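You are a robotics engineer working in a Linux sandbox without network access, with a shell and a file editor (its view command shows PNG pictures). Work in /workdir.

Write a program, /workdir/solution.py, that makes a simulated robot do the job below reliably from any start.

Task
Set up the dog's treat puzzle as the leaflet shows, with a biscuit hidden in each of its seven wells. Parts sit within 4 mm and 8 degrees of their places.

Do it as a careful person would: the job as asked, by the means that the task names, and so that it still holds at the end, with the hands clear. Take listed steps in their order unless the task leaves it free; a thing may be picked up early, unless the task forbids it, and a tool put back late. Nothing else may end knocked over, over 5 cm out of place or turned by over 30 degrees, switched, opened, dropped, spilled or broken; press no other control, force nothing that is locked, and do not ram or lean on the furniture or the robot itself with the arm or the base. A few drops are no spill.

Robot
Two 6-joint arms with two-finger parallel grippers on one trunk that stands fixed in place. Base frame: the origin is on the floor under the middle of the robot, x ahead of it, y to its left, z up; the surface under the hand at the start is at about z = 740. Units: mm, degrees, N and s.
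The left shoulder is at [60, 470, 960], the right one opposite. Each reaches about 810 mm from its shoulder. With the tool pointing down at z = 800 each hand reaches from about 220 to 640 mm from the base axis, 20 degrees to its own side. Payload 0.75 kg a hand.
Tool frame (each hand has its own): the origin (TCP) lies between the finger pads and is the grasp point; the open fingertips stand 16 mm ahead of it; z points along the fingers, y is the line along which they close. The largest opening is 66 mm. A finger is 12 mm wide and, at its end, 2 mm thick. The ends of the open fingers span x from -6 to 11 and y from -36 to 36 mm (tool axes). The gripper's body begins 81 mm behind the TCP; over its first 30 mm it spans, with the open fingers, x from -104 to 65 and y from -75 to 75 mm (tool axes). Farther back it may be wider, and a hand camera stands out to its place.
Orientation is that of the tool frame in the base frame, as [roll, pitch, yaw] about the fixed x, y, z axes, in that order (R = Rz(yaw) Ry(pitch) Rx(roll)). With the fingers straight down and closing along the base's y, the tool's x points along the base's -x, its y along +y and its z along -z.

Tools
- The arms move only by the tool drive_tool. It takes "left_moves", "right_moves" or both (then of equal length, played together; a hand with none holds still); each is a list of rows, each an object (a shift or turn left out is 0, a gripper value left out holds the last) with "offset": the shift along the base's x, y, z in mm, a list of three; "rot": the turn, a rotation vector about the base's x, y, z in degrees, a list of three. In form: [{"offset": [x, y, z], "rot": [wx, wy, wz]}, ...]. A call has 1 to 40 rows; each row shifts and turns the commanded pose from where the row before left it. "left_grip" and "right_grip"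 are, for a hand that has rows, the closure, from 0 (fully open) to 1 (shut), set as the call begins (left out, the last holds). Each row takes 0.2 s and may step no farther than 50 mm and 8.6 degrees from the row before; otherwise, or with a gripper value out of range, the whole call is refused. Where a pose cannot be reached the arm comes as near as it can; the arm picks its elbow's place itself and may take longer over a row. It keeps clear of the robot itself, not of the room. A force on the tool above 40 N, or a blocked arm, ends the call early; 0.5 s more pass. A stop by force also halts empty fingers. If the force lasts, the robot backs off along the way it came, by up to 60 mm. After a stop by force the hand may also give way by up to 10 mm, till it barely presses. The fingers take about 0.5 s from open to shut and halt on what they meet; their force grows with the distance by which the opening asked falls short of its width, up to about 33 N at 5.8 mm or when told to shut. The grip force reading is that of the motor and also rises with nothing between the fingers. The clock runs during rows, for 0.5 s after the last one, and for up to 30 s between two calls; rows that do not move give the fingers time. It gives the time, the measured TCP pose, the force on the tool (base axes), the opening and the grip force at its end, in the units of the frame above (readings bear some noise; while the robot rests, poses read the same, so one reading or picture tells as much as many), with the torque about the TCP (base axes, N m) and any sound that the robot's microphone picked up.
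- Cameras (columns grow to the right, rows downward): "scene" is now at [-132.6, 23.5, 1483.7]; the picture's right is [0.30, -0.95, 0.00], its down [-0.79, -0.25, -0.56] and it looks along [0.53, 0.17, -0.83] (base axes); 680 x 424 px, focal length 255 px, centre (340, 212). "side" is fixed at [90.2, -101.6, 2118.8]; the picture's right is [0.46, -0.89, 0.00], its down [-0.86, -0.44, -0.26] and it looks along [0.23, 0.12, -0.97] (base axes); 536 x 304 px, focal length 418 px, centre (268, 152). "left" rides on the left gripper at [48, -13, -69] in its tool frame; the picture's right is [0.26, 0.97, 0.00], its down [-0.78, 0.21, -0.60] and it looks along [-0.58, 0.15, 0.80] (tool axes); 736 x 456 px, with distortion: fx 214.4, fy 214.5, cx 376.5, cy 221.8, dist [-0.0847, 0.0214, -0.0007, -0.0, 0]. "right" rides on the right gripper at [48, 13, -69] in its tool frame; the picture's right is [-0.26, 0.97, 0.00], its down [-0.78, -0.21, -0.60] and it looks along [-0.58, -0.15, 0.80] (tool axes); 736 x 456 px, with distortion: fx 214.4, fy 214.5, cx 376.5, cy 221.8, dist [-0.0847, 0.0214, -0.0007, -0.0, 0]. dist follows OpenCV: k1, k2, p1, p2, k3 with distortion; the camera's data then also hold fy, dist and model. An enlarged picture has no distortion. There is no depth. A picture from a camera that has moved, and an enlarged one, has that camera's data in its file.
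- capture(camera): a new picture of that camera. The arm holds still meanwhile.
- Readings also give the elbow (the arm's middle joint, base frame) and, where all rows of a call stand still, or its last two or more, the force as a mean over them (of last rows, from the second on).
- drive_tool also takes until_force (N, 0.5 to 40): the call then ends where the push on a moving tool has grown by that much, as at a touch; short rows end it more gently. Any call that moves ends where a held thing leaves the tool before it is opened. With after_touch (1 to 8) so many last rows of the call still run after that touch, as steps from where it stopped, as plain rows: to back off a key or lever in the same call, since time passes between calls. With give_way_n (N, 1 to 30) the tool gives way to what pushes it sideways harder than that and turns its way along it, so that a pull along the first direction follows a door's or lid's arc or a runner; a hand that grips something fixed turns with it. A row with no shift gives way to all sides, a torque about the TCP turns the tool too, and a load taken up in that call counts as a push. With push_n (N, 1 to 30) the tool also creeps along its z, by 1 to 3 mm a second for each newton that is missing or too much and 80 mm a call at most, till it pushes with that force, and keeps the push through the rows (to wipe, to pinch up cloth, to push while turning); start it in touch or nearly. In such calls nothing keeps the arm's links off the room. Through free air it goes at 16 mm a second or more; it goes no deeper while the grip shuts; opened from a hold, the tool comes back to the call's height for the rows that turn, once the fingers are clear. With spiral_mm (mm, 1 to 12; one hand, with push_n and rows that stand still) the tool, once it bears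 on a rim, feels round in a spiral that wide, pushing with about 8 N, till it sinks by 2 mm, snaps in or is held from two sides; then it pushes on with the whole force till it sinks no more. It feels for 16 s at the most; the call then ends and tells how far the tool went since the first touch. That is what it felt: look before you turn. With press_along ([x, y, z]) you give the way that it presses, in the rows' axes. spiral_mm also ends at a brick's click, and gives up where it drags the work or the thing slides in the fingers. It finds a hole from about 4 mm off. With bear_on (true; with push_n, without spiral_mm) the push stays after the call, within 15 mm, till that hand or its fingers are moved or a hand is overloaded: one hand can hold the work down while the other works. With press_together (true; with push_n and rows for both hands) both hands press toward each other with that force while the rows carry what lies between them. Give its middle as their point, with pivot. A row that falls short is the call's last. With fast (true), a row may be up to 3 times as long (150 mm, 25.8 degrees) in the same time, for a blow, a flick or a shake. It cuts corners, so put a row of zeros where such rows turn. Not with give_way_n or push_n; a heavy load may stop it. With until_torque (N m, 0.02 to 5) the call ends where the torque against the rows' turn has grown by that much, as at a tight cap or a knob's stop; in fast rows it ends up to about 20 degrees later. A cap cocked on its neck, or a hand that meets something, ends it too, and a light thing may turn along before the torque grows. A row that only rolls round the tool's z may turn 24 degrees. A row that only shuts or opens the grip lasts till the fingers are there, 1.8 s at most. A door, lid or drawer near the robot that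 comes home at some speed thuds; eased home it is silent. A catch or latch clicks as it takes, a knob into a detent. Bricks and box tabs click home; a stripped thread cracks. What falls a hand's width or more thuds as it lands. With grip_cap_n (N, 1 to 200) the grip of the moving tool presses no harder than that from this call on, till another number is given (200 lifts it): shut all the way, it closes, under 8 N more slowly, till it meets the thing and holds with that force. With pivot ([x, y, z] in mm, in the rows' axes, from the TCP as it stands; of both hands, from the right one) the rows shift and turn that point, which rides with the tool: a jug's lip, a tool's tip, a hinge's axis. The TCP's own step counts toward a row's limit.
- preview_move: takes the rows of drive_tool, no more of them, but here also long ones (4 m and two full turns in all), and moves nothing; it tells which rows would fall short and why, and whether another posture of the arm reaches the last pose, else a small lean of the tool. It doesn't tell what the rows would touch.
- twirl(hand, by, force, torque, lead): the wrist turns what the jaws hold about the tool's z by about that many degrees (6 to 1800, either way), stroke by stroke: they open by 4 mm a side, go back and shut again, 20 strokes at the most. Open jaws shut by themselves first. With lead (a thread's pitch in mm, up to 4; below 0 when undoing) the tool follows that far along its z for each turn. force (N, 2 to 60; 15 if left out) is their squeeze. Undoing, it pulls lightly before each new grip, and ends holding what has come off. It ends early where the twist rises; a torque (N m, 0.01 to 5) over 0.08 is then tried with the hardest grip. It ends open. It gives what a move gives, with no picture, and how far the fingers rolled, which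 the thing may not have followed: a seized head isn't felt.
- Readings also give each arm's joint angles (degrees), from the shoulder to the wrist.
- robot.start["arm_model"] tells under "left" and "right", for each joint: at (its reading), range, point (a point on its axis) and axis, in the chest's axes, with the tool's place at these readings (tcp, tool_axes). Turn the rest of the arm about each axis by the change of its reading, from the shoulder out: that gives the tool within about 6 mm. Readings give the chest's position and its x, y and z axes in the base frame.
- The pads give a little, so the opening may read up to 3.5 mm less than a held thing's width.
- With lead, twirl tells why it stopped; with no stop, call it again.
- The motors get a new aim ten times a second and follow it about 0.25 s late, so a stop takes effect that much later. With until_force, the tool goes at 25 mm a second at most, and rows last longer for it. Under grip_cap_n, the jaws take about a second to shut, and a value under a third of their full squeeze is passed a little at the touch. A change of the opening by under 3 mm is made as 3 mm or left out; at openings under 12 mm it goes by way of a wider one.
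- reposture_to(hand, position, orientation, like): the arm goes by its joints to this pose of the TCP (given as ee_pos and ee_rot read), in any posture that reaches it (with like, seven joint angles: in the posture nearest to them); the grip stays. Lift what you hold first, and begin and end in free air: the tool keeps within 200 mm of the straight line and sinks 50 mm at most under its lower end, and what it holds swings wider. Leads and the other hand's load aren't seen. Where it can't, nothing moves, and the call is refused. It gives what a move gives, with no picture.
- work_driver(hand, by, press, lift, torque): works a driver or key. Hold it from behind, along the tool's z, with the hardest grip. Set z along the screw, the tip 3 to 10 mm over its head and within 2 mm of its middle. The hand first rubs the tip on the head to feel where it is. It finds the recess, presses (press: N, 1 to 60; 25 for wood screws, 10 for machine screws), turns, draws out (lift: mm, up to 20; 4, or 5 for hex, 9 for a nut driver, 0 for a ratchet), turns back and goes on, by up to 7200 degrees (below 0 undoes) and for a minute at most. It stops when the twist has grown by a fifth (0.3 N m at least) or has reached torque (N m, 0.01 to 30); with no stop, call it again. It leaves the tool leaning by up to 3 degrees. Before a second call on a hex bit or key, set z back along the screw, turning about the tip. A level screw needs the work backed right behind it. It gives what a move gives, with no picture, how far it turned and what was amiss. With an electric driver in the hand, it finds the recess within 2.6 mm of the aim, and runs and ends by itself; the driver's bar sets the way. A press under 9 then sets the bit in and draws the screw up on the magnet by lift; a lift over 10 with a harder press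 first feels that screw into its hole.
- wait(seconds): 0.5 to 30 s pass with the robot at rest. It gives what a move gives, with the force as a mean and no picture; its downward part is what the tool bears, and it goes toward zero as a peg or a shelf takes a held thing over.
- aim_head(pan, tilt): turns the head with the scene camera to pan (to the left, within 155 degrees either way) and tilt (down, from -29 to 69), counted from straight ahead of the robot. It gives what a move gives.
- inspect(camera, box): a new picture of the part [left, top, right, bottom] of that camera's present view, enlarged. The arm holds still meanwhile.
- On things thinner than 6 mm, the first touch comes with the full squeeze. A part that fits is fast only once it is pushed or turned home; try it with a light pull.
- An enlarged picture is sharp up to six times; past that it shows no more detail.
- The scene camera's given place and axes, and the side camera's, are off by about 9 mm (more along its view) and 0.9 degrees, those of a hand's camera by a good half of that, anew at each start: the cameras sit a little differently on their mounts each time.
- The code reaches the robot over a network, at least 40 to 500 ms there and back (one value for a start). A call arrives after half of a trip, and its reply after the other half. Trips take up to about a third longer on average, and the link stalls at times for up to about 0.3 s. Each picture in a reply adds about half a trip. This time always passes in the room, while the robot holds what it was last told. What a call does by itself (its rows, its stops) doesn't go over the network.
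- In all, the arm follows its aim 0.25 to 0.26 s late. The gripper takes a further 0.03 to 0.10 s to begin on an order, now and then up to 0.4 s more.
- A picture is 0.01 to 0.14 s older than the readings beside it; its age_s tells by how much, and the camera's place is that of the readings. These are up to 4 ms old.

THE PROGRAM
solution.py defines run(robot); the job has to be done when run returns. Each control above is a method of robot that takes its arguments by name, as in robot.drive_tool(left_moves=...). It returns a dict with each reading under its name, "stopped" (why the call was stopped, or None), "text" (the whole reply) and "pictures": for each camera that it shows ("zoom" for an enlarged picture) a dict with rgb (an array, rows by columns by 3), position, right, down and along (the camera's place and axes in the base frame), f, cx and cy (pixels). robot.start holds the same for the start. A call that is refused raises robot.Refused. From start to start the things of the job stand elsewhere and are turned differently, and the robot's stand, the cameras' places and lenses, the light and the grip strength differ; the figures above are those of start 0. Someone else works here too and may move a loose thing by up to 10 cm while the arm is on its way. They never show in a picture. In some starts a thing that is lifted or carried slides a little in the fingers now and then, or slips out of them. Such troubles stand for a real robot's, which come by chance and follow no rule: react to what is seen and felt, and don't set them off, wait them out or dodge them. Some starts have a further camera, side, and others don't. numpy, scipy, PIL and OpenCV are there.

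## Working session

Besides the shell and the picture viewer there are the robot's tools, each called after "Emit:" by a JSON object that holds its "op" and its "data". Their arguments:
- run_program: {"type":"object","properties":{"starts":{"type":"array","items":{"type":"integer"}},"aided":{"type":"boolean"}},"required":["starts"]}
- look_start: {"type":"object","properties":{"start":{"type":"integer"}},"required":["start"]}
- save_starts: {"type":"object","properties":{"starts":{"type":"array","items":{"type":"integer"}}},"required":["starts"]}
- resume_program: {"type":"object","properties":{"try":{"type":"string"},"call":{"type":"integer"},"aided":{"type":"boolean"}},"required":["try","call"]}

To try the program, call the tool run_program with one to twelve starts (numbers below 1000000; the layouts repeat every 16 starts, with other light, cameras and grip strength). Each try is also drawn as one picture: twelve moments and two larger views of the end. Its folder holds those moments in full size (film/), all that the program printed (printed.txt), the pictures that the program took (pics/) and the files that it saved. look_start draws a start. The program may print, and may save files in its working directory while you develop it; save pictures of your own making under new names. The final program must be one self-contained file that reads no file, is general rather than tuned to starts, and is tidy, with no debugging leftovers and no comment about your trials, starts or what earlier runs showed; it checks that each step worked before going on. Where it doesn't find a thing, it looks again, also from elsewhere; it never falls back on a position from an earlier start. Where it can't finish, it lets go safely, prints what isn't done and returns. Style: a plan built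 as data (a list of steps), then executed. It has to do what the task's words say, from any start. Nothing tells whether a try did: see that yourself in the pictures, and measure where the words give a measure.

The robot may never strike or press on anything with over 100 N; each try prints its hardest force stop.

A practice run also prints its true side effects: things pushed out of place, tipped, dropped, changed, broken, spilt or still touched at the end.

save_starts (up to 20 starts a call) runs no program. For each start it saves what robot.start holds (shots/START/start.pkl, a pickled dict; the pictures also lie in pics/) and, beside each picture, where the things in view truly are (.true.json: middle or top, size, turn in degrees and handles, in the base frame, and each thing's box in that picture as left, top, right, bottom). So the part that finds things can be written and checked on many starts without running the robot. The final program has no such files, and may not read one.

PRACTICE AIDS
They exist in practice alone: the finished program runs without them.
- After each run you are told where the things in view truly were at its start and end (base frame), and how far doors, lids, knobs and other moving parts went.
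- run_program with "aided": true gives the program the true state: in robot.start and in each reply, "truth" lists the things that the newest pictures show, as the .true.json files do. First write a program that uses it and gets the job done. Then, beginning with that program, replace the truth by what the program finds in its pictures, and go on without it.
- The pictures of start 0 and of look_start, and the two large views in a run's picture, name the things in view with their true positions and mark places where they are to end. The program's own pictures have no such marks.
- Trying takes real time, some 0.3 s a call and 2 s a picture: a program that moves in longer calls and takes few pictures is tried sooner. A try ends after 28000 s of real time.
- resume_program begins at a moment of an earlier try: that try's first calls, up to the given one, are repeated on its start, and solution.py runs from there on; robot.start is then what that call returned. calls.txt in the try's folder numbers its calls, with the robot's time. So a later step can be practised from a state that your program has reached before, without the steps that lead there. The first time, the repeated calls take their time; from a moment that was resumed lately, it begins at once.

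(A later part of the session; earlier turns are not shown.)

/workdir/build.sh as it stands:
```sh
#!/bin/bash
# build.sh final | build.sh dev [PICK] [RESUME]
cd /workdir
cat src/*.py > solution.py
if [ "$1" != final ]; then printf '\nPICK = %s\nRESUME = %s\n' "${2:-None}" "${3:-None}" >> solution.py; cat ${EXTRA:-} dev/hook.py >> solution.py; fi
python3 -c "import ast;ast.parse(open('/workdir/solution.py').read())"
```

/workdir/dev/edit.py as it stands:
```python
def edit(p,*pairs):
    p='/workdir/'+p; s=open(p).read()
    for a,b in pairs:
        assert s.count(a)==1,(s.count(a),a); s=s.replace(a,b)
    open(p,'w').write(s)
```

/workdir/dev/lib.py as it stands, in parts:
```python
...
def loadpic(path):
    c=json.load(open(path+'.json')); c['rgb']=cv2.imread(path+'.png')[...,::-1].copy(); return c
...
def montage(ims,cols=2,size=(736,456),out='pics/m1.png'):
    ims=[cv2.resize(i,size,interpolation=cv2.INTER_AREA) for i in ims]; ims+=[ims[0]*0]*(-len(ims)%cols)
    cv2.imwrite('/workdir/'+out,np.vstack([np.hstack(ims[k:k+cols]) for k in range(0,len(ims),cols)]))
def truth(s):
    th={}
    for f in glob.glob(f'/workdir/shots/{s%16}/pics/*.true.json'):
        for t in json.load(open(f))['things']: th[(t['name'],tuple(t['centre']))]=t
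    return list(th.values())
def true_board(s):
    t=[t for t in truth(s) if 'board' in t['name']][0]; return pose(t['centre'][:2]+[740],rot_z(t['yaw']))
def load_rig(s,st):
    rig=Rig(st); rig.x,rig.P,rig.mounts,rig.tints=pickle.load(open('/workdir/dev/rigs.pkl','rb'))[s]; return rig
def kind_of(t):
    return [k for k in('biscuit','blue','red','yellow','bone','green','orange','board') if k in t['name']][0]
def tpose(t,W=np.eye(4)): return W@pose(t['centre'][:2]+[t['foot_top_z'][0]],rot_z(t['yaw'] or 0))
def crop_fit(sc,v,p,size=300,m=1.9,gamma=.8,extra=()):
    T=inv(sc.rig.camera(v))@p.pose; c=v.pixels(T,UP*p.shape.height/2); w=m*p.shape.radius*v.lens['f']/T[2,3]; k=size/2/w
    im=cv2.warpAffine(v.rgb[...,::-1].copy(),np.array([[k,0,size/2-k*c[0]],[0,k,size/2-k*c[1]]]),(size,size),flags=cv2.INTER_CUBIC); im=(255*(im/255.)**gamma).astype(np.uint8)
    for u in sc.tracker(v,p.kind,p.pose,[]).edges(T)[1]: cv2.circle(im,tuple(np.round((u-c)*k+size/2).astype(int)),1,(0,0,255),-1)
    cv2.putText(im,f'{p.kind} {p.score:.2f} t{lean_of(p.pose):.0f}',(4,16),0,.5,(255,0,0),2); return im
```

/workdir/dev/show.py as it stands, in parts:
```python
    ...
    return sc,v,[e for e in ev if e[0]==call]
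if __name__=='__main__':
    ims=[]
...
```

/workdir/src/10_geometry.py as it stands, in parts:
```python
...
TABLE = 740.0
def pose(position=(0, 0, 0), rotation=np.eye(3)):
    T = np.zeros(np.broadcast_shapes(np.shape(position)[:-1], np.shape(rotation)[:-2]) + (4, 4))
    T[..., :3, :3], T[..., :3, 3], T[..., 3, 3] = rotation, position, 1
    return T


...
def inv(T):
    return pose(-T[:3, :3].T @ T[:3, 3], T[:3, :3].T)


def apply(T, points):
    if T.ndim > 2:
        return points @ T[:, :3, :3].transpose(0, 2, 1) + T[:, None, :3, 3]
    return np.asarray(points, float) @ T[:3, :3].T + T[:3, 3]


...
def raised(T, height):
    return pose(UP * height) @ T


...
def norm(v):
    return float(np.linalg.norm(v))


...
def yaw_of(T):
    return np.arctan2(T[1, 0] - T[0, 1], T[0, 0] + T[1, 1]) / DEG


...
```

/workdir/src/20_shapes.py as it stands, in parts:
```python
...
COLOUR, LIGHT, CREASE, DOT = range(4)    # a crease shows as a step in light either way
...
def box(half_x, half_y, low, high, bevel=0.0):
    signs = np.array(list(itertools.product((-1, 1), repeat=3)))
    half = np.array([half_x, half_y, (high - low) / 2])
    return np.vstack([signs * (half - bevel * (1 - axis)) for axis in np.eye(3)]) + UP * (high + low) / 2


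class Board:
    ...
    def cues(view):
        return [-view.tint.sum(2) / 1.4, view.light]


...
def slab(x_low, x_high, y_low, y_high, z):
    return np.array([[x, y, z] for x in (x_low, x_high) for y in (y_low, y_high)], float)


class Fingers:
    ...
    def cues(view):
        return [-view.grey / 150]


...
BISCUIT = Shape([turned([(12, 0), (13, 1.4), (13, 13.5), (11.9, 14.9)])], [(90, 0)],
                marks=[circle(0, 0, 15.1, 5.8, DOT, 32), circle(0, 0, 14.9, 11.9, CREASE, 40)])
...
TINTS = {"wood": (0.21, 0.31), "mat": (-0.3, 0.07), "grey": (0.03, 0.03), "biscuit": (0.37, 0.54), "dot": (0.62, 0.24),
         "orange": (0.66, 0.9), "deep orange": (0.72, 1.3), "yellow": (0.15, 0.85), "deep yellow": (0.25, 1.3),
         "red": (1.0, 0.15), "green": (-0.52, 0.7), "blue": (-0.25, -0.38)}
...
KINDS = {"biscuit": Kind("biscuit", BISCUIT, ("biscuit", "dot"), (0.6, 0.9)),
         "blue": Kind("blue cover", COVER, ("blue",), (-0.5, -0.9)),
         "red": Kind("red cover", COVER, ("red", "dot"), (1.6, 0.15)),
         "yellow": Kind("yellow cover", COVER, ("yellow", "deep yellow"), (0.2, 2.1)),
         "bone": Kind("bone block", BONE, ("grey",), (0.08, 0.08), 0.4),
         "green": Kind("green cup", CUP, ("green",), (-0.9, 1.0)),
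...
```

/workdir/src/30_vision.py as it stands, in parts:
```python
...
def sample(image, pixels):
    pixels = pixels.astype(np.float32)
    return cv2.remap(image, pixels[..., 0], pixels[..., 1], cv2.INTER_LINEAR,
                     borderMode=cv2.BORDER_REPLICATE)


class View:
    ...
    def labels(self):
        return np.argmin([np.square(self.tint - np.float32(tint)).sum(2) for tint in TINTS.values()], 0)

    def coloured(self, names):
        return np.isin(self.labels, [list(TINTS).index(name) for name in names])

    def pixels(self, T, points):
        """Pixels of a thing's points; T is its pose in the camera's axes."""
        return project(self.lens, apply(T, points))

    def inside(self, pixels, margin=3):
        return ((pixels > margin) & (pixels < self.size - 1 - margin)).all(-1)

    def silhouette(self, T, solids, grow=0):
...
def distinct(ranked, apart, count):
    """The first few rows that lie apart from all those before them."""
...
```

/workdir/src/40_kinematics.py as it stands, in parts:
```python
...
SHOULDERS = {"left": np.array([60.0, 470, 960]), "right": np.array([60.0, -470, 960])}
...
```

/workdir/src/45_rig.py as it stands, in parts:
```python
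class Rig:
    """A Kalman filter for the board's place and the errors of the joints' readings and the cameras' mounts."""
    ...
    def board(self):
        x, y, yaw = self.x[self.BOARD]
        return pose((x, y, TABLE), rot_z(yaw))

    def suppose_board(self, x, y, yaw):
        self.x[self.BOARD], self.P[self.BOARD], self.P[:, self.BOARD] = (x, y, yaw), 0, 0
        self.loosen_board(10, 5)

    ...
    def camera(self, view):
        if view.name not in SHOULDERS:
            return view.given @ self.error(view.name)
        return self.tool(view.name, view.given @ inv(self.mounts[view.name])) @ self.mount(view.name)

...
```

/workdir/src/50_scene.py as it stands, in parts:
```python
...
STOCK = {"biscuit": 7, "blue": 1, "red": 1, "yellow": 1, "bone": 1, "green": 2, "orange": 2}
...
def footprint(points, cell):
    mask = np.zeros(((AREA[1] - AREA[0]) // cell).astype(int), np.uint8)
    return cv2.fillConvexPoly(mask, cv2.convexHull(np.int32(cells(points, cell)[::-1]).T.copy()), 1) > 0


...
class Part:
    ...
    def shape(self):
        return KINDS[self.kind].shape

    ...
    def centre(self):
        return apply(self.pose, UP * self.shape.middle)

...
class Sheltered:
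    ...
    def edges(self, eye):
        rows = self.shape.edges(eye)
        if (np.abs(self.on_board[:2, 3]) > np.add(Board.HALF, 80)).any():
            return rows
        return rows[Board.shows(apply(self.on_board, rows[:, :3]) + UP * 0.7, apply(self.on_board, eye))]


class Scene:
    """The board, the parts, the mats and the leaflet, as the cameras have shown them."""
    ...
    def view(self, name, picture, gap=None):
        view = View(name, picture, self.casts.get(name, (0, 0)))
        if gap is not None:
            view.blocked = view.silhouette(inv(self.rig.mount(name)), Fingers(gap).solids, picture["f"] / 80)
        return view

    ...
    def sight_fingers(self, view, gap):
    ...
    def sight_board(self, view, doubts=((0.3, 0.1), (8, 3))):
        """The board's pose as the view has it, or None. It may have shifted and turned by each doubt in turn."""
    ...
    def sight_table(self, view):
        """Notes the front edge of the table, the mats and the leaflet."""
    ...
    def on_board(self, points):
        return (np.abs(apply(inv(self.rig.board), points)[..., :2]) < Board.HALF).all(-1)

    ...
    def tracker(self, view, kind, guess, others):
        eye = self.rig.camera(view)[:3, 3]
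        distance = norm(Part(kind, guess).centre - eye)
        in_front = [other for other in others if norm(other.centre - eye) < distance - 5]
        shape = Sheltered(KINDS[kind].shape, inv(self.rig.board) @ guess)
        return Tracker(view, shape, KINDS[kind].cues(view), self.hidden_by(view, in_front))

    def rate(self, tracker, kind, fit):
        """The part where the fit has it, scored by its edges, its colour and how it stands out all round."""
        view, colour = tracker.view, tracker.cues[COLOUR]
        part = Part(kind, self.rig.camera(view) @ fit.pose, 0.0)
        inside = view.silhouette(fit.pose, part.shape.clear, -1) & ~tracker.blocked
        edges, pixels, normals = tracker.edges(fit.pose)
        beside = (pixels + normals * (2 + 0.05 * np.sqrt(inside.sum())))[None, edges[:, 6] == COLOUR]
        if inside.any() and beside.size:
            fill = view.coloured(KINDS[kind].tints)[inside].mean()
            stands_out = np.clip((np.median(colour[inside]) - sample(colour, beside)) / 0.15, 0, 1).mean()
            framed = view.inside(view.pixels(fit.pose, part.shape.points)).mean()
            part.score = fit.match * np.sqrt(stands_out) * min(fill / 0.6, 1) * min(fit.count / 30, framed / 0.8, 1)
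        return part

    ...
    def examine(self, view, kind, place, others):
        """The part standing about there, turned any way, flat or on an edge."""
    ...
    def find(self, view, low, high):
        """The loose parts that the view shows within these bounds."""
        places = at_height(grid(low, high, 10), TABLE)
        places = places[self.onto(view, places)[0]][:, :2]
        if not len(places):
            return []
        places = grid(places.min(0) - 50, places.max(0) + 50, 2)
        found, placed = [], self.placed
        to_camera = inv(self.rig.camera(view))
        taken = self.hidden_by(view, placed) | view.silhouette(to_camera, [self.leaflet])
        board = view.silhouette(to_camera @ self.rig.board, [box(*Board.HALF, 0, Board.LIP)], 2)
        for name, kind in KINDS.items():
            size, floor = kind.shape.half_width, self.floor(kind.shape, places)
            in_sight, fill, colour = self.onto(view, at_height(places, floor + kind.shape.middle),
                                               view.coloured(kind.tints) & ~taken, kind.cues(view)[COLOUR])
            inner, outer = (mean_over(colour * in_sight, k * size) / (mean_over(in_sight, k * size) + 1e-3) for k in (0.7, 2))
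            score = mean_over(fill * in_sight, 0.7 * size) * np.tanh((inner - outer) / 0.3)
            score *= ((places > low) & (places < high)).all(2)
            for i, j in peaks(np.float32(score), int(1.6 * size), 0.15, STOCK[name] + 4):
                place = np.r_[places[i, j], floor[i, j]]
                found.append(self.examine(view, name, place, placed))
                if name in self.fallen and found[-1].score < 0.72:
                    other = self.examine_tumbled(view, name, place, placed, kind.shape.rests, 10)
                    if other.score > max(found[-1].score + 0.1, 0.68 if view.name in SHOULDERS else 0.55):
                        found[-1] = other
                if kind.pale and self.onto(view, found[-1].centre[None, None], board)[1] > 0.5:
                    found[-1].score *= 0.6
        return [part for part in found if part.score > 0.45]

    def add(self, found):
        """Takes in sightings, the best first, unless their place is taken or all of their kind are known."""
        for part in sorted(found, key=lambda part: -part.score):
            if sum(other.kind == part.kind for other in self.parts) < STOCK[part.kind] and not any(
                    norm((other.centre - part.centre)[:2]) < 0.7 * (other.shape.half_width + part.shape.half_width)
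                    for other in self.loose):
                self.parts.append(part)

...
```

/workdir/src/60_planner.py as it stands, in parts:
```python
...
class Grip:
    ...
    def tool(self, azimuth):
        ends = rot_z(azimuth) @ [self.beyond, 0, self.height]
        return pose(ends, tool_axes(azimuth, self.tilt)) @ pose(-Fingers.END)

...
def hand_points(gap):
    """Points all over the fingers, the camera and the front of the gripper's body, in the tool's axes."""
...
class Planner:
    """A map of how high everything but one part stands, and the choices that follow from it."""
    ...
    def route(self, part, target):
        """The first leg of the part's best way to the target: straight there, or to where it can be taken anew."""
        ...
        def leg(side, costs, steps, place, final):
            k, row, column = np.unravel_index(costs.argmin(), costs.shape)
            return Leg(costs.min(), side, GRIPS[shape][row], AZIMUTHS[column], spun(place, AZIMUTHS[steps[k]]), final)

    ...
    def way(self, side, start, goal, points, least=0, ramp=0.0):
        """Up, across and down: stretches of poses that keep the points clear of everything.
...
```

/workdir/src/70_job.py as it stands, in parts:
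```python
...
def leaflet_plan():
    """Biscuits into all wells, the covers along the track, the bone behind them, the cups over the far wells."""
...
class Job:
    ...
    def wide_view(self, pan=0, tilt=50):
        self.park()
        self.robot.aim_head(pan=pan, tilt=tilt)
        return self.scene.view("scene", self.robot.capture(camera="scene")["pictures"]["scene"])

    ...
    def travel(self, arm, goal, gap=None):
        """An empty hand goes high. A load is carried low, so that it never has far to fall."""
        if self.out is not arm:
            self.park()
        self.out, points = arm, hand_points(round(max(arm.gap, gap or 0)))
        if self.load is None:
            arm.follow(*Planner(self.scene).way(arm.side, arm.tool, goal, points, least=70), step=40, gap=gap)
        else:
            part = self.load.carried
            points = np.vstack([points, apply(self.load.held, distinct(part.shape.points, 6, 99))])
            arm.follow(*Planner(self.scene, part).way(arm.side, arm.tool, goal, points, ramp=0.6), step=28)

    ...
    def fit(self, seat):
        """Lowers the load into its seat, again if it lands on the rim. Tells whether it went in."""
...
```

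```bash
cd /workdir && cat > dev/t121.py <<'EOF'
from lib import *
st=pickle.load(open('shots/121/start.pkl','rb')); d='runs/025_start121/pics/'
rig=Rig(st); sc=Scene(rig)
for side in SHOULDERS: sc.sight_fingers(sc.view(side,st['pictures'][side]),66)
B=true_board(121); rig.suppose_board(B[0,3],B[1,3],yaw_of(B))
print(sc.sight_board(sc.view('scene',loadpic(d+'006_zoom'))) is not None)
sc.sight_table(sc.view('scene',loadpic(d+'008_scene')))
for n in ['015_left','018_left','021_left','024_left','029_right','032_right','035_right','038_right']:
    v=sc.view(n[4:],loadpic(d+n),66); sc.sight_fingers(v,66); B=sc.sight_board(v)
    T=inv(rig.camera(v))@B; deck=v.silhouette(T,[box(125,83,26,27)])&~v.blocked
    print(n,'deck tint',np.median(v.tint[deck],0)+sc.casts[v.name])
print(sc.casts)
if __name__=='__main__':
  ims=[]
  for n in ['080_left','098_left','115_left','132_left','150_left']:
    v=sc.view('left',loadpic(d+n),43)
    F=sc.find(v,np.array([250,-60]),np.array([370,60])); print(n,[(p.kind,p.pose[:3,3].round(),round(p.score,2)) for p in F])
    p=max((sc.examine(v,'biscuit',np.array([x,y,740.]),[]) for x in (310,325) for y in (-5,10)),key=lambda p:p.score)
    T=inv(rig.camera(v))@p.pose; ins=v.silhouette(T,BISCUIT.clear,-1); ring=v.silhouette(T,BISCUIT.clear,14)&~v.silhouette(T,BISCUIT.clear,4)
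    print('  ',p.pose[:3,3].round(),round(p.score,2),'fill',v.coloured(['biscuit','dot'])[ins].mean().round(2),'in',np.median(v.tint[ins],0),'out',np.median(v.tint[ring],0),Counter(np.array(list(TINTS))[v.labels[ins]].tolist()).most_common(4))
    ims.append(crop_fit(sc,v,p))
  montage(ims,5,(240,240))
EOF
python3 dev/t121.py
```

```text
True
015_left deck tint [-0.07  0.03]
018_left deck tint [-0.05 -0.  ]
021_left deck tint [-0.02  0.02]
024_left deck tint [-0.03  0.02]
029_right deck tint [-0.02  0.03]
032_right deck tint [-0.    0.02]
035_right deck tint [-0.01  0.02]
038_right deck tint [-0.01  0.02]
{'scene': array([-0.04,  0.  ], dtype=float32), 'left': array([-0.03,  0.02], dtype=float32), 'right': array([-0.01,  0.02], dtype=float32)}
080_left [('yellow', array([320., -51., 740.]), np.float32(0.88))]
   [323.   1. 739.] 0.4 fill 0.49 in [0.31 0.4 ] out [0.23 0.31] [('wood', 762), ('biscuit', 459), ('dot', 263)]
098_left [('yellow', array([319., -53., 739.]), np.float32(0.85))]
   [322.   0. 743.] 0.28 fill 0.43 in [0.29 0.38] out [0.24 0.33] [('wood', 894), ('biscuit', 434), ('dot', 238)]
115_left [('yellow', array([318., -49., 742.]), np.float64(0.8))]
   [321.   3. 740.] 0.29 fill 0.37 in [0.29 0.39] out [0.23 0.33] [('wood', 871), ('biscuit', 307), ('dot', 246), ('orange', 69)]
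132_left [('yellow', array([320., -49., 741.]), np.float32(0.75))]
   [322.   3. 741.] 0.38 fill 0.4 in [0.3 0.4] out [0.21 0.26] [('wood', 896), ('biscuit', 355), ('dot', 252), ('orange', 5)]
150_left [('biscuit', array([321.,   0., 743.]), np.float64(0.54)), ('yellow', array([318., -53., 738.]), np.float32(0.86))]
   [321.   0. 743.] 0.54 fill 0.58 in [0.31 0.42] out [0.21 0.3 ] [('wood', 691), ('biscuit', 676), ('dot', 271)]
```

```bash
cd /workdir && sed -n 75,205p src/30_vision.py && cat dev/bench.py | head -50
```

```text
@dataclass
class Fit:
    pose: np.ndarray    # of the thing, in the camera's axes
    cov: np.ndarray
    match: float        # share of the edges in sight that were found
    count: int          # edge points in sight


class Tracker:
    """Fits a shape's edges to a view. Each edge names a cue: a picture that is higher on its inner side."""

    BINS = 12

    def __init__(self, view, shape, cues, blocked=None):
        self.view, self.shape = view, shape
        self.cues = [np.float32(c) for c in cues]
        self.blocked = view.blocked if blocked is None else view.blocked | blocked

    def edges(self, T):
        """The edge points in sight, with their pixels and outward normals."""
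        edges = self.shape.edges(inv(T)[:3, 3])
        pixels, normals = self.normals(T, edges)
        keep = self.view.inside(pixels) & (apply(T, edges[:, :3])[:, 2] > 10)
        keep[keep] = ~self.blocked[pixels[keep, 1].astype(int), pixels[keep, 0].astype(int)]
        return edges[keep], pixels[keep], normals[keep]

    def normals(self, T, edges):
        pixels = self.view.pixels(T, edges[:, :3])
        along = unit(self.view.pixels(T, edges[:, :3] + 0.2 * edges[:, 3:6]) - pixels)
        return pixels, np.c_[-along[:, 1], along[:, 0]]

    def steps(self, edges, pixels, normals, window):
        """For each edge point: how far along its normal the likeliest step lies, and how clear it is."""
        s = np.arange(-2.5 * window - 1, 2.5 * window + 1.01, 0.5)
        drop = np.zeros((len(edges), len(s) - 2), np.float32)
        along = np.c_[normals[:, 1], -normals[:, 0]]
        for k, cue in enumerate(self.cues):
            mine = edges[:, 6] == k
            for side in (-1.5, 0, 1.5) if mine.any() else ():
                line = sample(cue, (pixels + side * along)[mine, None] + normals[mine, None] * s[:, None])
                drop[mine] += (line[:, :-2] - line[:, 2:]) / 3
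        drop = np.where(edges[:, 6:] == CREASE, np.abs(drop), drop)
        s, mid = s[2:-2], drop[:, 1:-1]
        peak = (mid >= drop[:, :-2]) & (mid > drop[:, 2:]) & (mid > 0.012)
        merit = np.where(peak, np.sqrt(np.clip(mid, 0, 0.15)) * np.exp(-0.5 * (s / window) ** 2), 0)
        rows, j = np.arange(len(edges)), merit.argmax(1)
        a, b, c = drop[rows, j], drop[rows, j + 1], drop[rows, j + 2]
        offsets = s[j] + np.clip(0.25 * (a - c) / np.minimum(a - 2 * b + c, -1e-9), -0.5, 0.5)
        return offsets, np.where(merit.max(1) > 0, np.clip(b / 0.05, 0, 1), 0)

    def refine(self, T, guess, cov, windows=(3, 2, 1.5, 1, 1)):
        """Robust Gauss-Newton from T, with a prior of that covariance round the guess."""
        prior = np.linalg.inv(cov)
        nudges = np.diag([1e-4] * 3 + [1e-2] * 3)
        for window in windows:
            edges, pixels, normals = self.edges(T)
            if len(edges) < 12:
                return Fit(T, cov, 0.0, 0)
            offsets, clear = self.steps(edges, pixels, normals, window)
            J = np.array([((self.view.pixels(T @ motion(d), edges[:, :3]) - pixels) * normals).sum(1) / d.sum()
                          for d in nudges]).T
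            away, x = motion_of(inv(guess) @ T), np.zeros(6)
            for scale in (1.0, 0.6, 0.4, 0.4):
                w = clear / (1 + ((offsets - J @ x) / (scale * window)) ** 2) / (1.5 * window) ** 2
                information = (J.T * w) @ J + prior
                x = np.linalg.solve(information, (J.T * w) @ offsets - prior @ away)
            T = T @ motion(x)
        found = clear * np.exp(-0.5 * ((offsets - J @ x) / (0.9 * window)) ** 2)
        return Fit(T, np.linalg.inv(information), float(found.mean()), len(edges))

    def fields(self, box, shrink):
        """Thin edges of each cue within the box, sorted by direction."""
        fields = []
        for number, cue in enumerate(self.cues):
            cue = cv2.resize(cue[box], None, fx=1 / shrink, fy=1 / shrink, interpolation=cv2.INTER_AREA)
            gx, gy = (-cv2.Sobel(cue, cv2.CV_32F, *order) / 8 for order in ((1, 0), (0, 1)))
            size = np.hypot(gx, gy) + 1e-9
            grid, step = np.dstack(np.mgrid[:cue.shape[0], :cue.shape[1]][::-1]), np.dstack([gx, gy]) / size[..., None]
            ridge = (size >= sample(size, grid + step)) & (size > sample(size, grid - step))
            strength = ridge * np.clip((size - 0.008) / 0.04, 0, 1)
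            turn = np.arctan2(gy, gx) / (2 * np.pi) * self.BINS
            period = self.BINS / 2 if number == CREASE else self.BINS
            fields += [np.float32(strength * np.clip(1.5 - abs(wrap(turn - k, period)), 0, 1)) for k in range(self.BINS)]
        return fields

    def search(self, guess, cov, tries=1500, keep=4):
        """A coarse search over the prior, narrowing round the best poses; they are then refined."""
        rng = np.random.default_rng(0)
        edges, pixels, normals = self.edges(guess)
        if len(edges) < 12:
            return Fit(guess, cov, 0.0, 0)
        edges = edges[rng.permutation(len(edges))[:220]]
        pixels, normals = self.normals(guess, edges)
        root = np.linalg.cholesky(cov)

        def cast(z):
            x = z @ root.T
            R = guess[:3, :3] @ Rotation.from_rotvec(x[:, :3]).as_matrix()
            return project(self.view.lens, edges[:, :3] @ R.transpose(0, 2, 1) + apply(guess, x[:, 3:])[:, None])

        z = rng.normal(size=(tries, 6))
        reach = np.median(np.linalg.norm(cast(z[:100]) - pixels, axis=2))
        low = np.clip(pixels.min(0) - 3 * reach - 8, 0, None).astype(int)
        high = np.minimum(pixels.max(0) + 3 * reach + 8, self.view.size).astype(int)
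        shrink = 2 if reach > 8 else 1
        fields = self.fields(np.s_[low[1]:high[1], low[0]:high[0]], shrink)
        layer = (edges[:, 6] * self.BINS + np.round(
            np.arctan2(normals[:, 1], normals[:, 0]) / (2 * np.pi) * self.BINS) % self.BINS).astype(int)
        for level, width in enumerate((0.5, 0.35, 0.25, 0.17, 0.11, 0.07)):
            if level % 2 == 0:
                blur = max(0.6 * width * reach / shrink, 1.0)
                near = np.array([np.minimum(cv2.GaussianBlur(f, (0, 0), blur) * 2.5 * blur, 1) for f in fields])
                near[:, [0, -1]] = near[:, :, [0, -1]] = 0
            at = np.clip(((cast(z) + 0.5 - low) / shrink).astype(int), 0, np.array(near.shape[:0:-1]) - 1)
            merit = near[layer, at[..., 1], at[..., 0]].mean(1) - 0.003 * (z * z).sum(1)
            ranked = z[np.argsort(-merit)]
            best = distinct(ranked[:400], 1.6 * width + 0.3, 30 - 4 * level)
            z = np.r_[best, best[rng.integers(len(best), size=tries)] + 0.8 * width * rng.normal(size=(tries, 6))]
        fits = [self.refine(guess @ motion(root @ b), guess, cov) for b in best[:keep]]
        return max(fits, key=lambda fit: fit.match)


def distinct(ranked, apart, count):
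    """The first few rows that lie apart from all those before them."""
    kept = []
    while len(ranked) and len(kept) < count:
        kept.append(ranked[0])
        ranked = ranked[np.linalg.norm(ranked - ranked[0], axis=1) > apart]
    return np.array(kept)


"""cases of logged hand views with truth; bench(kinds) prints errors per phase"""
from show import *
num=r'\[\s*(-?[\d.]+)\s+(-?[\d.]+)\s+(-?[\d.]+)\s*\]'
pat=re.compile(r'\[(\d+)\]\s+track (\w+) ([\d.]+) at '+num+r' lean ([\d.]+) yaw (-?[\d.]+)(?: true '+num+r' tilt (\d+))?')
def cases(dirs):
    out=[]
    for d in dirs:
        L=open(d+'/dev.txt').read().split('\n'); held=False; seen=set()
        for i,l in enumerate(L):
            if 'TOOK (' in l: held=True
            if re.search(r' gap [1-9]|SETBACK',l): held=False
            m=pat.match(l)
            if not m or not m[9] or int(m[1]) in seen: continue
            seen.add(int(m[1])); true=np.array([float(m[k]) for k in (9,10,11)])-[0,0,.5]
            on=abs(true[0])<130 and abs(true[1])<88
            out.append(dict(d=d,call=int(m[1]),kind=m[2],true=true,tilt=int(m[12]),phase=('held' if held else 'seat' if on else 'pick')+('' if on or not held else '-table')))
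    return out
def setup(c):
    sc,v,ev=view_at(c['d'],c['call'])
    if v.name=='scene': return None
    B=[b for b in ev if b[2]=='board']; e=[e for e in ev if e[2]==c['kind']][-1]
    W=sc.rig.board@inv(B[-1][3]) if B else sc.rig.camera(v)
    sc.rig.camera=lambda view: W
    P=inv(sc.rig.board)@W@e[3]; h=KINDS[c['kind']].shape.height/2
    if c['tilt']<=2: P=pose(P[:3,3],rot_z(yaw_of(P)))
    P[:3,3]+=c['true']+UP*h-apply(P,UP*h)
    return sc,v,sc.rig.board@P
def bench(C,cov=lambda c:spread((3,3,3 if KINDS[c['kind']].shape.period else .01),2.5),worst=4,save=None):
    rng=np.random.default_rng(1); R=[]
    for c in C:
        s=setup(c)
        if s is None: continue
        sc,v,P=s; g=P@motion(rng.normal(size=6)*np.sqrt(np.diag(cov(c)))*.6)
        others=[p for p in sc.placed if norm((p.pose-P)[:3,3])>10]
        p=sc.track(v,c['kind'],g,cov(c),others); h=p.shape.height/2
        e=apply(inv(sc.rig.board)@p.pose,UP*h)-apply(inv(sc.rig.board)@P,UP*h)
        R.append((c,p.score,e,lean_of(p.pose)-c['tilt'],crop_fit(sc,v,p)))
    for key in sorted({(r[0]['kind'],r[0]['phase']) for r in R}):
        S=[r for r in R if (r[0]['kind'],r[0]['phase'])==key]; E=np.array([r[2] for r in S]); s=np.array([r[1] for r in S]); l=np.array([r[3] for r in S])
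        print(f"{key[0]:8}{key[1]:11}{len(S):4} score {s.mean():.2f} min {s.min():.2f} err {E.mean(0).round(1)} sd {E.std(0).round(1)} max {np.linalg.norm(E[:,:2],axis=1).max():.1f} lean {l.mean():.1f} max {np.abs(l).max():.1f}")
    if save:
        R.sort(key=save); montage([r[4] for r in R[:8]],4,(300,300)); print([(r[0]['d'][-1],r[0]['call'],r[2].round(1).tolist()) for r in R[:8]])
    return R
ALL=cases(sorted(glob.glob(os.environ.get('RUNS','runs/013_start?'))))
if __name__=='__main__':
    bench([c for c in ALL if c['kind'] in sys.argv[1:]],save=lambda r:r[1])
```

View /workdir/pics/m1.png

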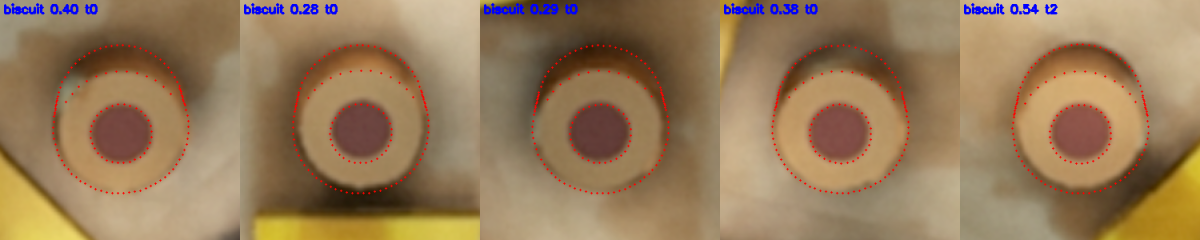

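```bash
cd /workdir && cat > dev/survtest.py <<'EOF'
"""survtest.py run-glob : first survey of each try, offline"""
from lib import *
st=pickle.load(open('shots/121/start.pkl','rb'))
for d in sorted(glob.glob('runs/'+sys.argv[1])):
    s=int(d.split('start')[1]); d+='/pics/'; rig=Rig(st); sc=Scene(rig); B=true_board(s); rig.suppose_board(B[0,3],B[1,3],yaw_of(B))
    if sc.sight_board(sc.view('scene',loadpic(d+'006_zoom'))) is None: print(s,'no board'); continue
    sc.sight_table(sc.view('scene',loadpic(d+'008_scene'))); ys=np.linspace(-690,690,4); F=[]
    for k in range(3): F+=sc.find(sc.view('scene',loadpic(d+f'{9+k:03}_zoom')),np.array([sc.front-30,ys[k]-30]),np.array([sc.front+550,ys[k+1]+30]))
    T=[np.array(t['centre'][:2]) for t in truth(s) if 'biscuit' in t['name']]
    Bs=[(round(float(p.score),2),min(norm(p.centre[:2]-t) for t in T)<30,p) for p in F if p.kind=='biscuit']; sc.add(F)
    print(s,len(sc.parts),'true',sorted(b[0] for b in Bs if b[1]),'false',[(b[0],b[2].centre.round().tolist(),b[2] in sc.parts) for b in Bs if not b[1]],flush=True)
EOF
python3 dev/survtest.py '025_start1*' > /tmp/before.txt
cat > /tmp/e.py <<'EOF'
import sys; sys.path.insert(0,'/workdir/dev')
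from edit import edit
edit('src/50_scene.py',
('''        beside = (pixels + normals * (2 + 0.05 * np.sqrt(inside.sum())))[None, edges[:, 6] == COLOUR]
        if inside.any() and beside.size:
            fill = view.coloured(KINDS[kind].tints)[inside].mean()
            stands_out = np.clip((np.median(colour[inside]) - sample(colour, beside)) / 0.15, 0, 1).mean()
            framed = view.inside(view.pixels(fit.pose, part.shape.points)).mean()
            part.score = fit.match * np.sqrt(stands_out) * min(fill / 0.6, 1) * min(fit.count / 30, framed / 0.8, 1)
''','''        aside = normals * (2 + 0.05 * np.sqrt(inside.sum()))
        rim, dot = (edges[:, 6] == cue for cue in (COLOUR, DOT))
        if inside.any() and rim.any():
            fill = view.coloured(KINDS[kind].tints)[inside].mean()
            stands_out = np.clip((np.median(colour[inside]) - sample(colour, (pixels + aside)[None, rim])) / 0.15, 0, 1).mean()
            likeness = np.sqrt(stands_out) * min(fill / 0.6, 1)
            if dot.any() and not self.on_board(part.centre):    # in the shade only its dot tells a biscuit from the wood
                within, without = sample(tracker.cues[DOT], np.array([pixels - aside, pixels + aside])[:, dot])
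                likeness = max(likeness, 0.9 * np.clip((within - without) / 0.3, 0, 1).mean())
            framed = view.inside(view.pixels(fit.pose, part.shape.points)).mean()
            part.score = fit.match * likeness * min(fit.count / 30, framed / 0.8, 1)
'''))
EOF
python3 /tmp/e.py; python3 dev/t121.py | tail -10 | cut -c1-150; python3 dev/survtest.py '025_start1*' > /tmp/after.txt; cat /tmp/before.txt; echo; cat /tmp/after.txt
```

```text
080_left [('biscuit', array([323.,   1., 739.]), np.float32(0.59)), ('yellow', array([320., -51., 740.]), np.float32(0.88))]
   [323.   1. 739.] 0.59 fill 0.49 in [0.31 0.4 ] out [0.23 0.31] [('wood', 762), ('biscuit', 459), ('dot', 263)]
098_left [('biscuit', array([322.,   0., 743.]), np.float32(0.6)), ('yellow', array([319., -53., 739.]), np.float32(0.85))]
   [322.   0. 743.] 0.6 fill 0.43 in [0.29 0.38] out [0.24 0.33] [('wood', 894), ('biscuit', 434), ('dot', 238)]
115_left [('biscuit', array([321.,   3., 740.]), np.float32(0.6)), ('yellow', array([318., -49., 742.]), np.float64(0.8))]
   [321.   3. 740.] 0.61 fill 0.37 in [0.29 0.39] out [0.23 0.33] [('wood', 871), ('biscuit', 307), ('dot', 246), ('orange', 69)]
132_left [('yellow', array([320., -49., 741.]), np.float32(0.75))]
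   [322.   3. 741.] 0.64 fill 0.4 in [0.3 0.4] out [0.21 0.26] [('wood', 896), ('biscuit', 355), ('dot', 252), ('orange', 5)]
150_left [('biscuit', array([321.,   0., 743.]), np.float32(0.62)), ('yellow', array([318., -53., 738.]), np.float32(0.86))]
   [321.   0. 743.] 0.62 fill 0.58 in [0.31 0.42] out [0.21 0.3 ] [('wood', 691), ('biscuit', 676), ('dot', 271)]
116 15 true [0.7, 0.72, 0.72, 0.73, 0.82, 0.83, 0.86] false []
117 15 true [0.81, 0.81, 0.82, 0.82, 0.83, 0.84, 0.85] false []
118 15 true [0.76, 0.79, 0.81, 0.83, 0.83, 0.83, 0.84] false []
119 15 true [0.75, 0.75, 0.79, 0.8, 0.82, 0.82, 0.83, 0.85] false []
120 15 true [0.65, 0.69, 0.69, 0.75, 0.76, 0.78, 0.79, 0.81] false []
121 15 true [0.77, 0.79, 0.8, 0.81, 0.81, 0.83, 0.84, 0.84, 0.87] false []
122 15 true [0.72, 0.8, 0.8, 0.8, 0.82, 0.83, 0.84, 0.84, 0.84] false []
123 15 true [0.66, 0.68, 0.79, 0.81, 0.82, 0.82, 0.82, 0.82, 0.85] false []
124 15 true [0.67, 0.75, 0.75, 0.77, 0.81, 0.82, 0.83, 0.83, 0.84] false []
125 15 true [0.67, 0.68, 0.77, 0.78, 0.8, 0.82, 0.83, 0.84] false []
126 15 true [0.72, 0.8, 0.8, 0.8, 0.82, 0.83, 0.84] false []
127 15 true [0.75, 0.77, 0.78, 0.8, 0.8, 0.83, 0.84] false []

116 15 true [0.7, 0.72, 0.72, 0.73, 0.82, 0.83, 0.86] false []
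117 15 true [0.81, 0.81, 0.82, 0.82, 0.83, 0.84, 0.85] false []
118 15 true [0.76, 0.79, 0.81, 0.83, 0.83, 0.83, 0.84] false []
119 15 true [0.75, 0.75, 0.79, 0.8, 0.82, 0.82, 0.83, 0.85] false []
120 15 true [0.65, 0.69, 0.69, 0.75, 0.76, 0.78, 0.79, 0.81] false []
121 15 true [0.77, 0.79, 0.8, 0.81, 0.81, 0.83, 0.84, 0.84, 0.87] false []
122 15 true [0.72, 0.8, 0.8, 0.8, 0.82, 0.83, 0.84, 0.84, 0.84] false []
123 15 true [0.66, 0.68, 0.79, 0.81, 0.82, 0.82, 0.82, 0.82, 0.85] false []
124 15 true [0.67, 0.75, 0.75, 0.77, 0.81, 0.82, 0.83, 0.83, 0.84] false []
125 15 true [0.67, 0.68, 0.77, 0.78, 0.8, 0.82, 0.83, 0.84] false []
126 15 true [0.72, 0.8, 0.8, 0.8, 0.82, 0.83, 0.84] false []
127 15 true [0.75, 0.77, 0.78, 0.8, 0.8, 0.83, 0.84] false []
```

```bash
cd /workdir && cat > /tmp/t.py <<'EOF'
import sys; sys.path.insert(0,'/workdir/dev')
import t121, lib
from t121 import *
old=lib.peaks
def spy(score,apart,least,count):
    if count==11: print('   biscuit peaks',[round(float(score[i,j]),2) for i,j in old(score,apart,0.02,count)])
    return old(score,apart,least,count)[:0]
lib.peaks=spy
for n in ['080_left','098_left','115_left','132_left','150_left','062_right','184_right']:
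    v=sc.view(n[4:],loadpic(d+n),43); c=rig.camera(v); c=(c[:3,3]+c[:3,2]*(747-c[2,3])/c[2,2])[:2]; print(n); sc.find(v,c-150,c+150)
EOF
python3 /tmp/t.py | tail -14
cat > dev/waytest.py <<'EOF'
from lib import *
log,ctl,st=pickle.load(open(f'runs/006_start14/log.pkl','rb'))
for s in map(int,sys.argv[1:]):
    rig=Rig(st); sc=Scene(rig); B=true_board(s); rig.suppose_board(B[0,3],B[1,3],yaw_of(B)); sc.front=245
    for y in (250,-280): sc.mats|=footprint(slab(310,570,y-90,y+90,0),2)
    sc.parts=[Part(kind_of(t),tpose(t)) for t in truth(s) if 'mat' not in t['name'] and kind_of(t)!='board']
    for step in leaflet_plan():
        if step.action=='slide': p.pose=rig.board@step.seat; continue
        k=step.kind; T=rig.board@raised(step.seat,11*(k=='biscuit'))
        for n in range(4):
            c=[(Planner(sc,p).route(p,T),p) for p in sc.loose if p.kind==k]; leg,p=min(c,key=lambda c:c[0].cost)
            hold=leg.grip.tool(leg.azimuth); pts=np.vstack([hand_points(leg.grip.width),apply(inv(hold),distinct(p.shape.points,6,99))])
            goal=raised(leg.target,(TABLE+50-leg.target[2,3]) if leg.final else 18)@hold; P=Planner(sc,p)
            if k in('green','orange') or not leg.final:
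                a=P.way(leg.side,p.pose@hold,goal,pts,ramp=.6)[1]; b=P.way(leg.side,p.pose@hold,goal,pts)[1]; i=np.linspace(0,len(a)-1,9).astype(int)
                h=lambda w:((w@inv(hold))[i,2,3]-TABLE).round().astype(int)
                print(s,k,p.pose[:2,3].round(),'>',leg.target[:2,3].round(),f't{leg.grip.tilt} c{leg.cost:.1f}','new',h(a),'old',h(b).min(),h(b).max(),'minx',(a@inv(hold))[:,0,3].min().round())
            p.pose=leg.target
            if leg.final: p.seat=step.seat; p.pose=rig.board@p.seat; break
EOF
python3 dev/waytest.py 10 15
```

```text
080_left
   biscuit peaks [0.38, 0.24, 0.11, 0.05, 0.03, 0.02]
098_left
   biscuit peaks [0.19, 0.03]
115_left
   biscuit peaks [0.29]
132_left
   biscuit peaks [0.22, 0.14, 0.1, 0.08, 0.03]
150_left
   biscuit peaks [0.28, 0.08, 0.03, 0.02]
062_right
   biscuit peaks [0.89, 0.88]
184_right
   biscuit peaks [0.61, 0.59, 0.52, 0.47, 0.35, 0.12]
10 yellow [297. 324.] > [306.  14.] t-10 c3.0 new [21 21 21 21 21 21 21 16 18] old 21 21 minx 297.0
10 bone [484. 308.] > [306.  -4.] t0 c3.1 new [21 21 21 45 68 68 68 68 42] old 68 68 minx 306.0
10 green [388. 406.] > [501.  88.] t5 c0.2 new [15 22 22 22 44 67 67 67 50] old 67 67 minx 388.0
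10 orange [557. 177.] > [500.  24.] t15 c0.6 new [61 73 84 87 87 87 87 87 87] old 87 87 minx 500.0
10 orange [ 281. -342.] > [498. -40.] t15 c1.7 new [22 23 23 23 44 54 54 51 50] old 54 54 minx 281.0
10 green [ 511. -547.] > [ 497. -104.] t5 c0.0 new [15 15 15 22 25 30 37 49 50] old 49 50 minx 497.0
15 blue [519. 131.] > [344.  76.] t5 c2.6 new [21 21 20 14 14 14 15 16 18] old 21 21 minx 344.0
15 red [518. 218.] > [344.  76.] t0 c2.6 new [21 24 33 33 33 21 18 16 18] old 33 33 minx 344.0
15 bone [413. 213.] > [344.  76.] t0 c3.2 new [21 21 21 21 21 21 21 18 18] old 21 21 minx 344.0
15 green [ 619. -167.] > [496. -14.] t20 c0.7 new [15 15 21 34 48 49 49 49 50] old 49 50 minx 496.0
15 orange [301. -22.] > [496. -78.] t5 c0.2 new [41 54 69 69 69 69 85 87 85] old 87 87 minx 301.0
15 orange [ 344. -272.] > [ 496. -142.] t0 c0.0 new [46 61 70 70 70 70 70 62 51] old 70 70 minx 344.0
15 green [377. 299.] > [338.  56.] t0 c2.3 new [22 22 22 22 22 22 22 16 18] old 22 22 minx 338.0
15 green [338.  56.] > [ 496. -206.] t10 c0.2 new [47 63 69 75 87 87 87 87 87] old 87 87 minx 338.0
```

```bash
cd /workdir && cat > /tmp/e.py <<'EOF'
import sys; sys.path.insert(0,'/workdir/dev')
from edit import edit
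edit('src/50_scene.py',
('''int(1.6 * size), 0.15, STOCK[name] + 4):''','''int(1.6 * size), 0.08 if view.name in SHOULDERS else 0.15, STOCK[name] + 4):'''))
edit('src/70_job.py',('ramp=0.6','ramp=1.2'))
EOF
python3 /tmp/e.py; python3 dev/t121.py | tail -10 | grep left | cut -c1-150; sed -i 's/ramp=.6/ramp=1.2/' dev/waytest.py; python3 dev/waytest.py 15 | tail -5; grep -n "aim_head" runs/025_start116/calls.txt | head -8 | tr '\n' ';'; cut -c1-160 runs/025_start116/printed.txt | head -3; ./build.sh dev "(7, 8)"
```

```text
080_left [('biscuit', array([323.,   1., 739.]), np.float32(0.59)), ('yellow', array([320., -51., 740.]), np.float32(0.88))]
098_left [('biscuit', array([322.,   0., 743.]), np.float32(0.6)), ('yellow', array([319., -53., 739.]), np.float32(0.85))]
115_left [('biscuit', array([321.,   3., 740.]), np.float32(0.6)), ('yellow', array([318., -49., 742.]), np.float64(0.8))]
132_left [('biscuit', array([322.,   3., 741.]), np.float32(0.64)), ('yellow', array([320., -49., 741.]), np.float32(0.75))]
150_left [('biscuit', array([321.,   0., 743.]), np.float32(0.62)), ('yellow', array([318., -53., 738.]), np.float32(0.86))]
15 green [ 619. -167.] > [496. -14.] t20 c0.7 new [15 15 15 27 47 49 49 49 50] old 49 50 minx 496.0
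15 orange [301. -22.] > [496. -78.] t5 c0.2 new [29 53 69 69 69 69 83 87 83] old 87 87 minx 301.0
15 orange [ 344. -272.] > [ 496. -142.] t0 c0.0 new [43 54 70 70 70 70 70 54 50] old 70 70 minx 344.0
15 green [377. 299.] > [338.  56.] t0 c2.3 new [22 22 22 22 22 22 22 16 18] old 22 22 minx 338.0
15 green [338.  56.] > [ 496. -206.] t10 c0.2 new [41 57 69 69 87 87 87 87 87] old 87 87 minx 338.0
3:3 5.7 s aim_head;6:6 8.2 s aim_head;153:153 358.9 s aim_head;156:156 361.0 s aim_head;161:161 372.5 s aim_head;164:164 374.5 s aim_head;169:169 384.1 s aim_head;172:172 386.2 s aim_head;Setback: the blue cover is out of reach
Setback: the blue cover is out of reach
Setback: the blue cover is out of reach
```

```bash
cd /workdir && cat > dev/fresh.py <<'EOF'

_plain = run
def run(robot):
    robot.start = dict(robot.wait(seconds=0.5), pictures={s: robot.capture(camera=s)["pictures"][s] for s in SHOULDERS})
    _plain(robot)
EOF
EXTRA=dev/fresh.py ./build.sh dev "(7, 8)"; sed -n 148,153p runs/025_start116/calls.txt
```

```text
148 345.8 s drive_tool
149 348.2 s drive_tool
150 349.6 s drive_tool
151 357.0 s drive_tool
152 357.9 s reposture_to
153 358.9 s aim_head
```

Emit:
{"op": "resume_program", "data": {"try": "025_start116", "call": 152, "aided": true}}

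```text
start 116: the program ran to its end; ended at 588 s after 139 calls; force stops 0; side effects: none; picture: runs/030_start116/film.png
truly, at the start (base frame, mm): dog puzzle board middle [561.0, -120.0, 759.0], turned -91.0 degrees; round dog biscuit middle [456.0, -577.0, 747.0], turned 113.0 degrees; round dog biscuit middle [631.0, -626.0, 747.0], turned -8.0 degrees; round dog biscuit middle [446.0, -357.0, 754.0], turned -34.0 degrees; round dog biscuit middle [408.0, -163.0, 747.0], turned -165.0 degrees; round dog biscuit middle [502.0, -380.0, 754.0], turned 90.0 degrees; round dog biscuit middle [648.0, -286.0, 754.0], turned 116.0 degrees; round dog biscuit middle [474.0, -488.0, 752.0], turned 84.0 degrees; blue sliding cover middle [725.0, 202.0, 753.0], turned 13.0 degrees; red sliding cover middle [587.0, 82.0, 760.0], turned -3.0 degrees; yellow sliding cover middle [421.0, 98.0, 760.0], turned 29.0 degrees; bone stop block middle [540.0, 195.0, 761.0], turned -90.0 degrees; green hiding cup middle [624.0, 310.0, 762.0], turned 159.0 degrees; orange hiding cup middle [479.0, 321.0, 762.0], turned 21.0 degrees; orange hiding cup middle [385.0, -350.0, 762.0], turned 89.0 degrees; green hiding cup middle [655.0, -458.0, 769.0], turned -61.0 degrees
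truly, at the end (base frame, mm): dog puzzle board middle [561.0, -120.0, 759.0], turned -91.0 degrees; round dog biscuit middle [517.0, -147.0, 757.0], turned 151.0 degrees; round dog biscuit middle [518.0, -40.0, 757.0], turned 15.0 degrees; round dog biscuit middle [605.0, -217.0, 757.0], turned -15.0 degrees; round dog biscuit middle [606.0, -153.0, 757.0], turned -159.0 degrees; round dog biscuit middle [518.0, -93.0, 757.0], turned 83.0 degrees; round dog biscuit middle [608.0, -25.0, 757.0], turned 104.0 degrees; round dog biscuit middle [606.0, -89.0, 757.0], turned -168.0 degrees; blue sliding cover middle [717.0, 106.0, 753.0], turned 12.0 degrees; red sliding cover middle [587.0, 82.0, 760.0], turned -3.0 degrees; yellow sliding cover middle [421.0, 98.0, 760.0], turned 29.0 degrees; bone stop block middle [540.0, 195.0, 761.0], turned -90.0 degrees; green hiding cup middle [624.0, 310.0, 762.0], turned 159.0 degrees; orange hiding cup middle [479.0, 321.0, 762.0], turned 21.0 degrees; orange hiding cup middle [385.0, -350.0, 762.0], turned 89.0 degrees; green hiding cup middle [655.0, -458.0, 769.0], turned -61.0 degrees
Setback: the blue cover is out of reach
Setback: the blue cover is out of reach
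Setback: the blue cover is out of reach
Setback: the blue cover is out of reach
Setback: the blue cover is out of reach
Setback: the blue cover is out of reach
Setback: the blue cover is out of reach
Setback: the blue cover is out of reach
Setback: the blue cover is out of reach
Setback: the blue cover is out of reach
Setback: the blue cover is out of reach
Setback: the blue cover is out of reach
Setback: the blue cover is out of reach
Setback: the blue cover is out of reach
Stopped: no way was found to put the blue cover to (80.3, -43.0) on the board. Not done: put the blue cover to (80.3, -43.0) on the board; slide the blue cover to (-81.0, -43.0) on the board
```

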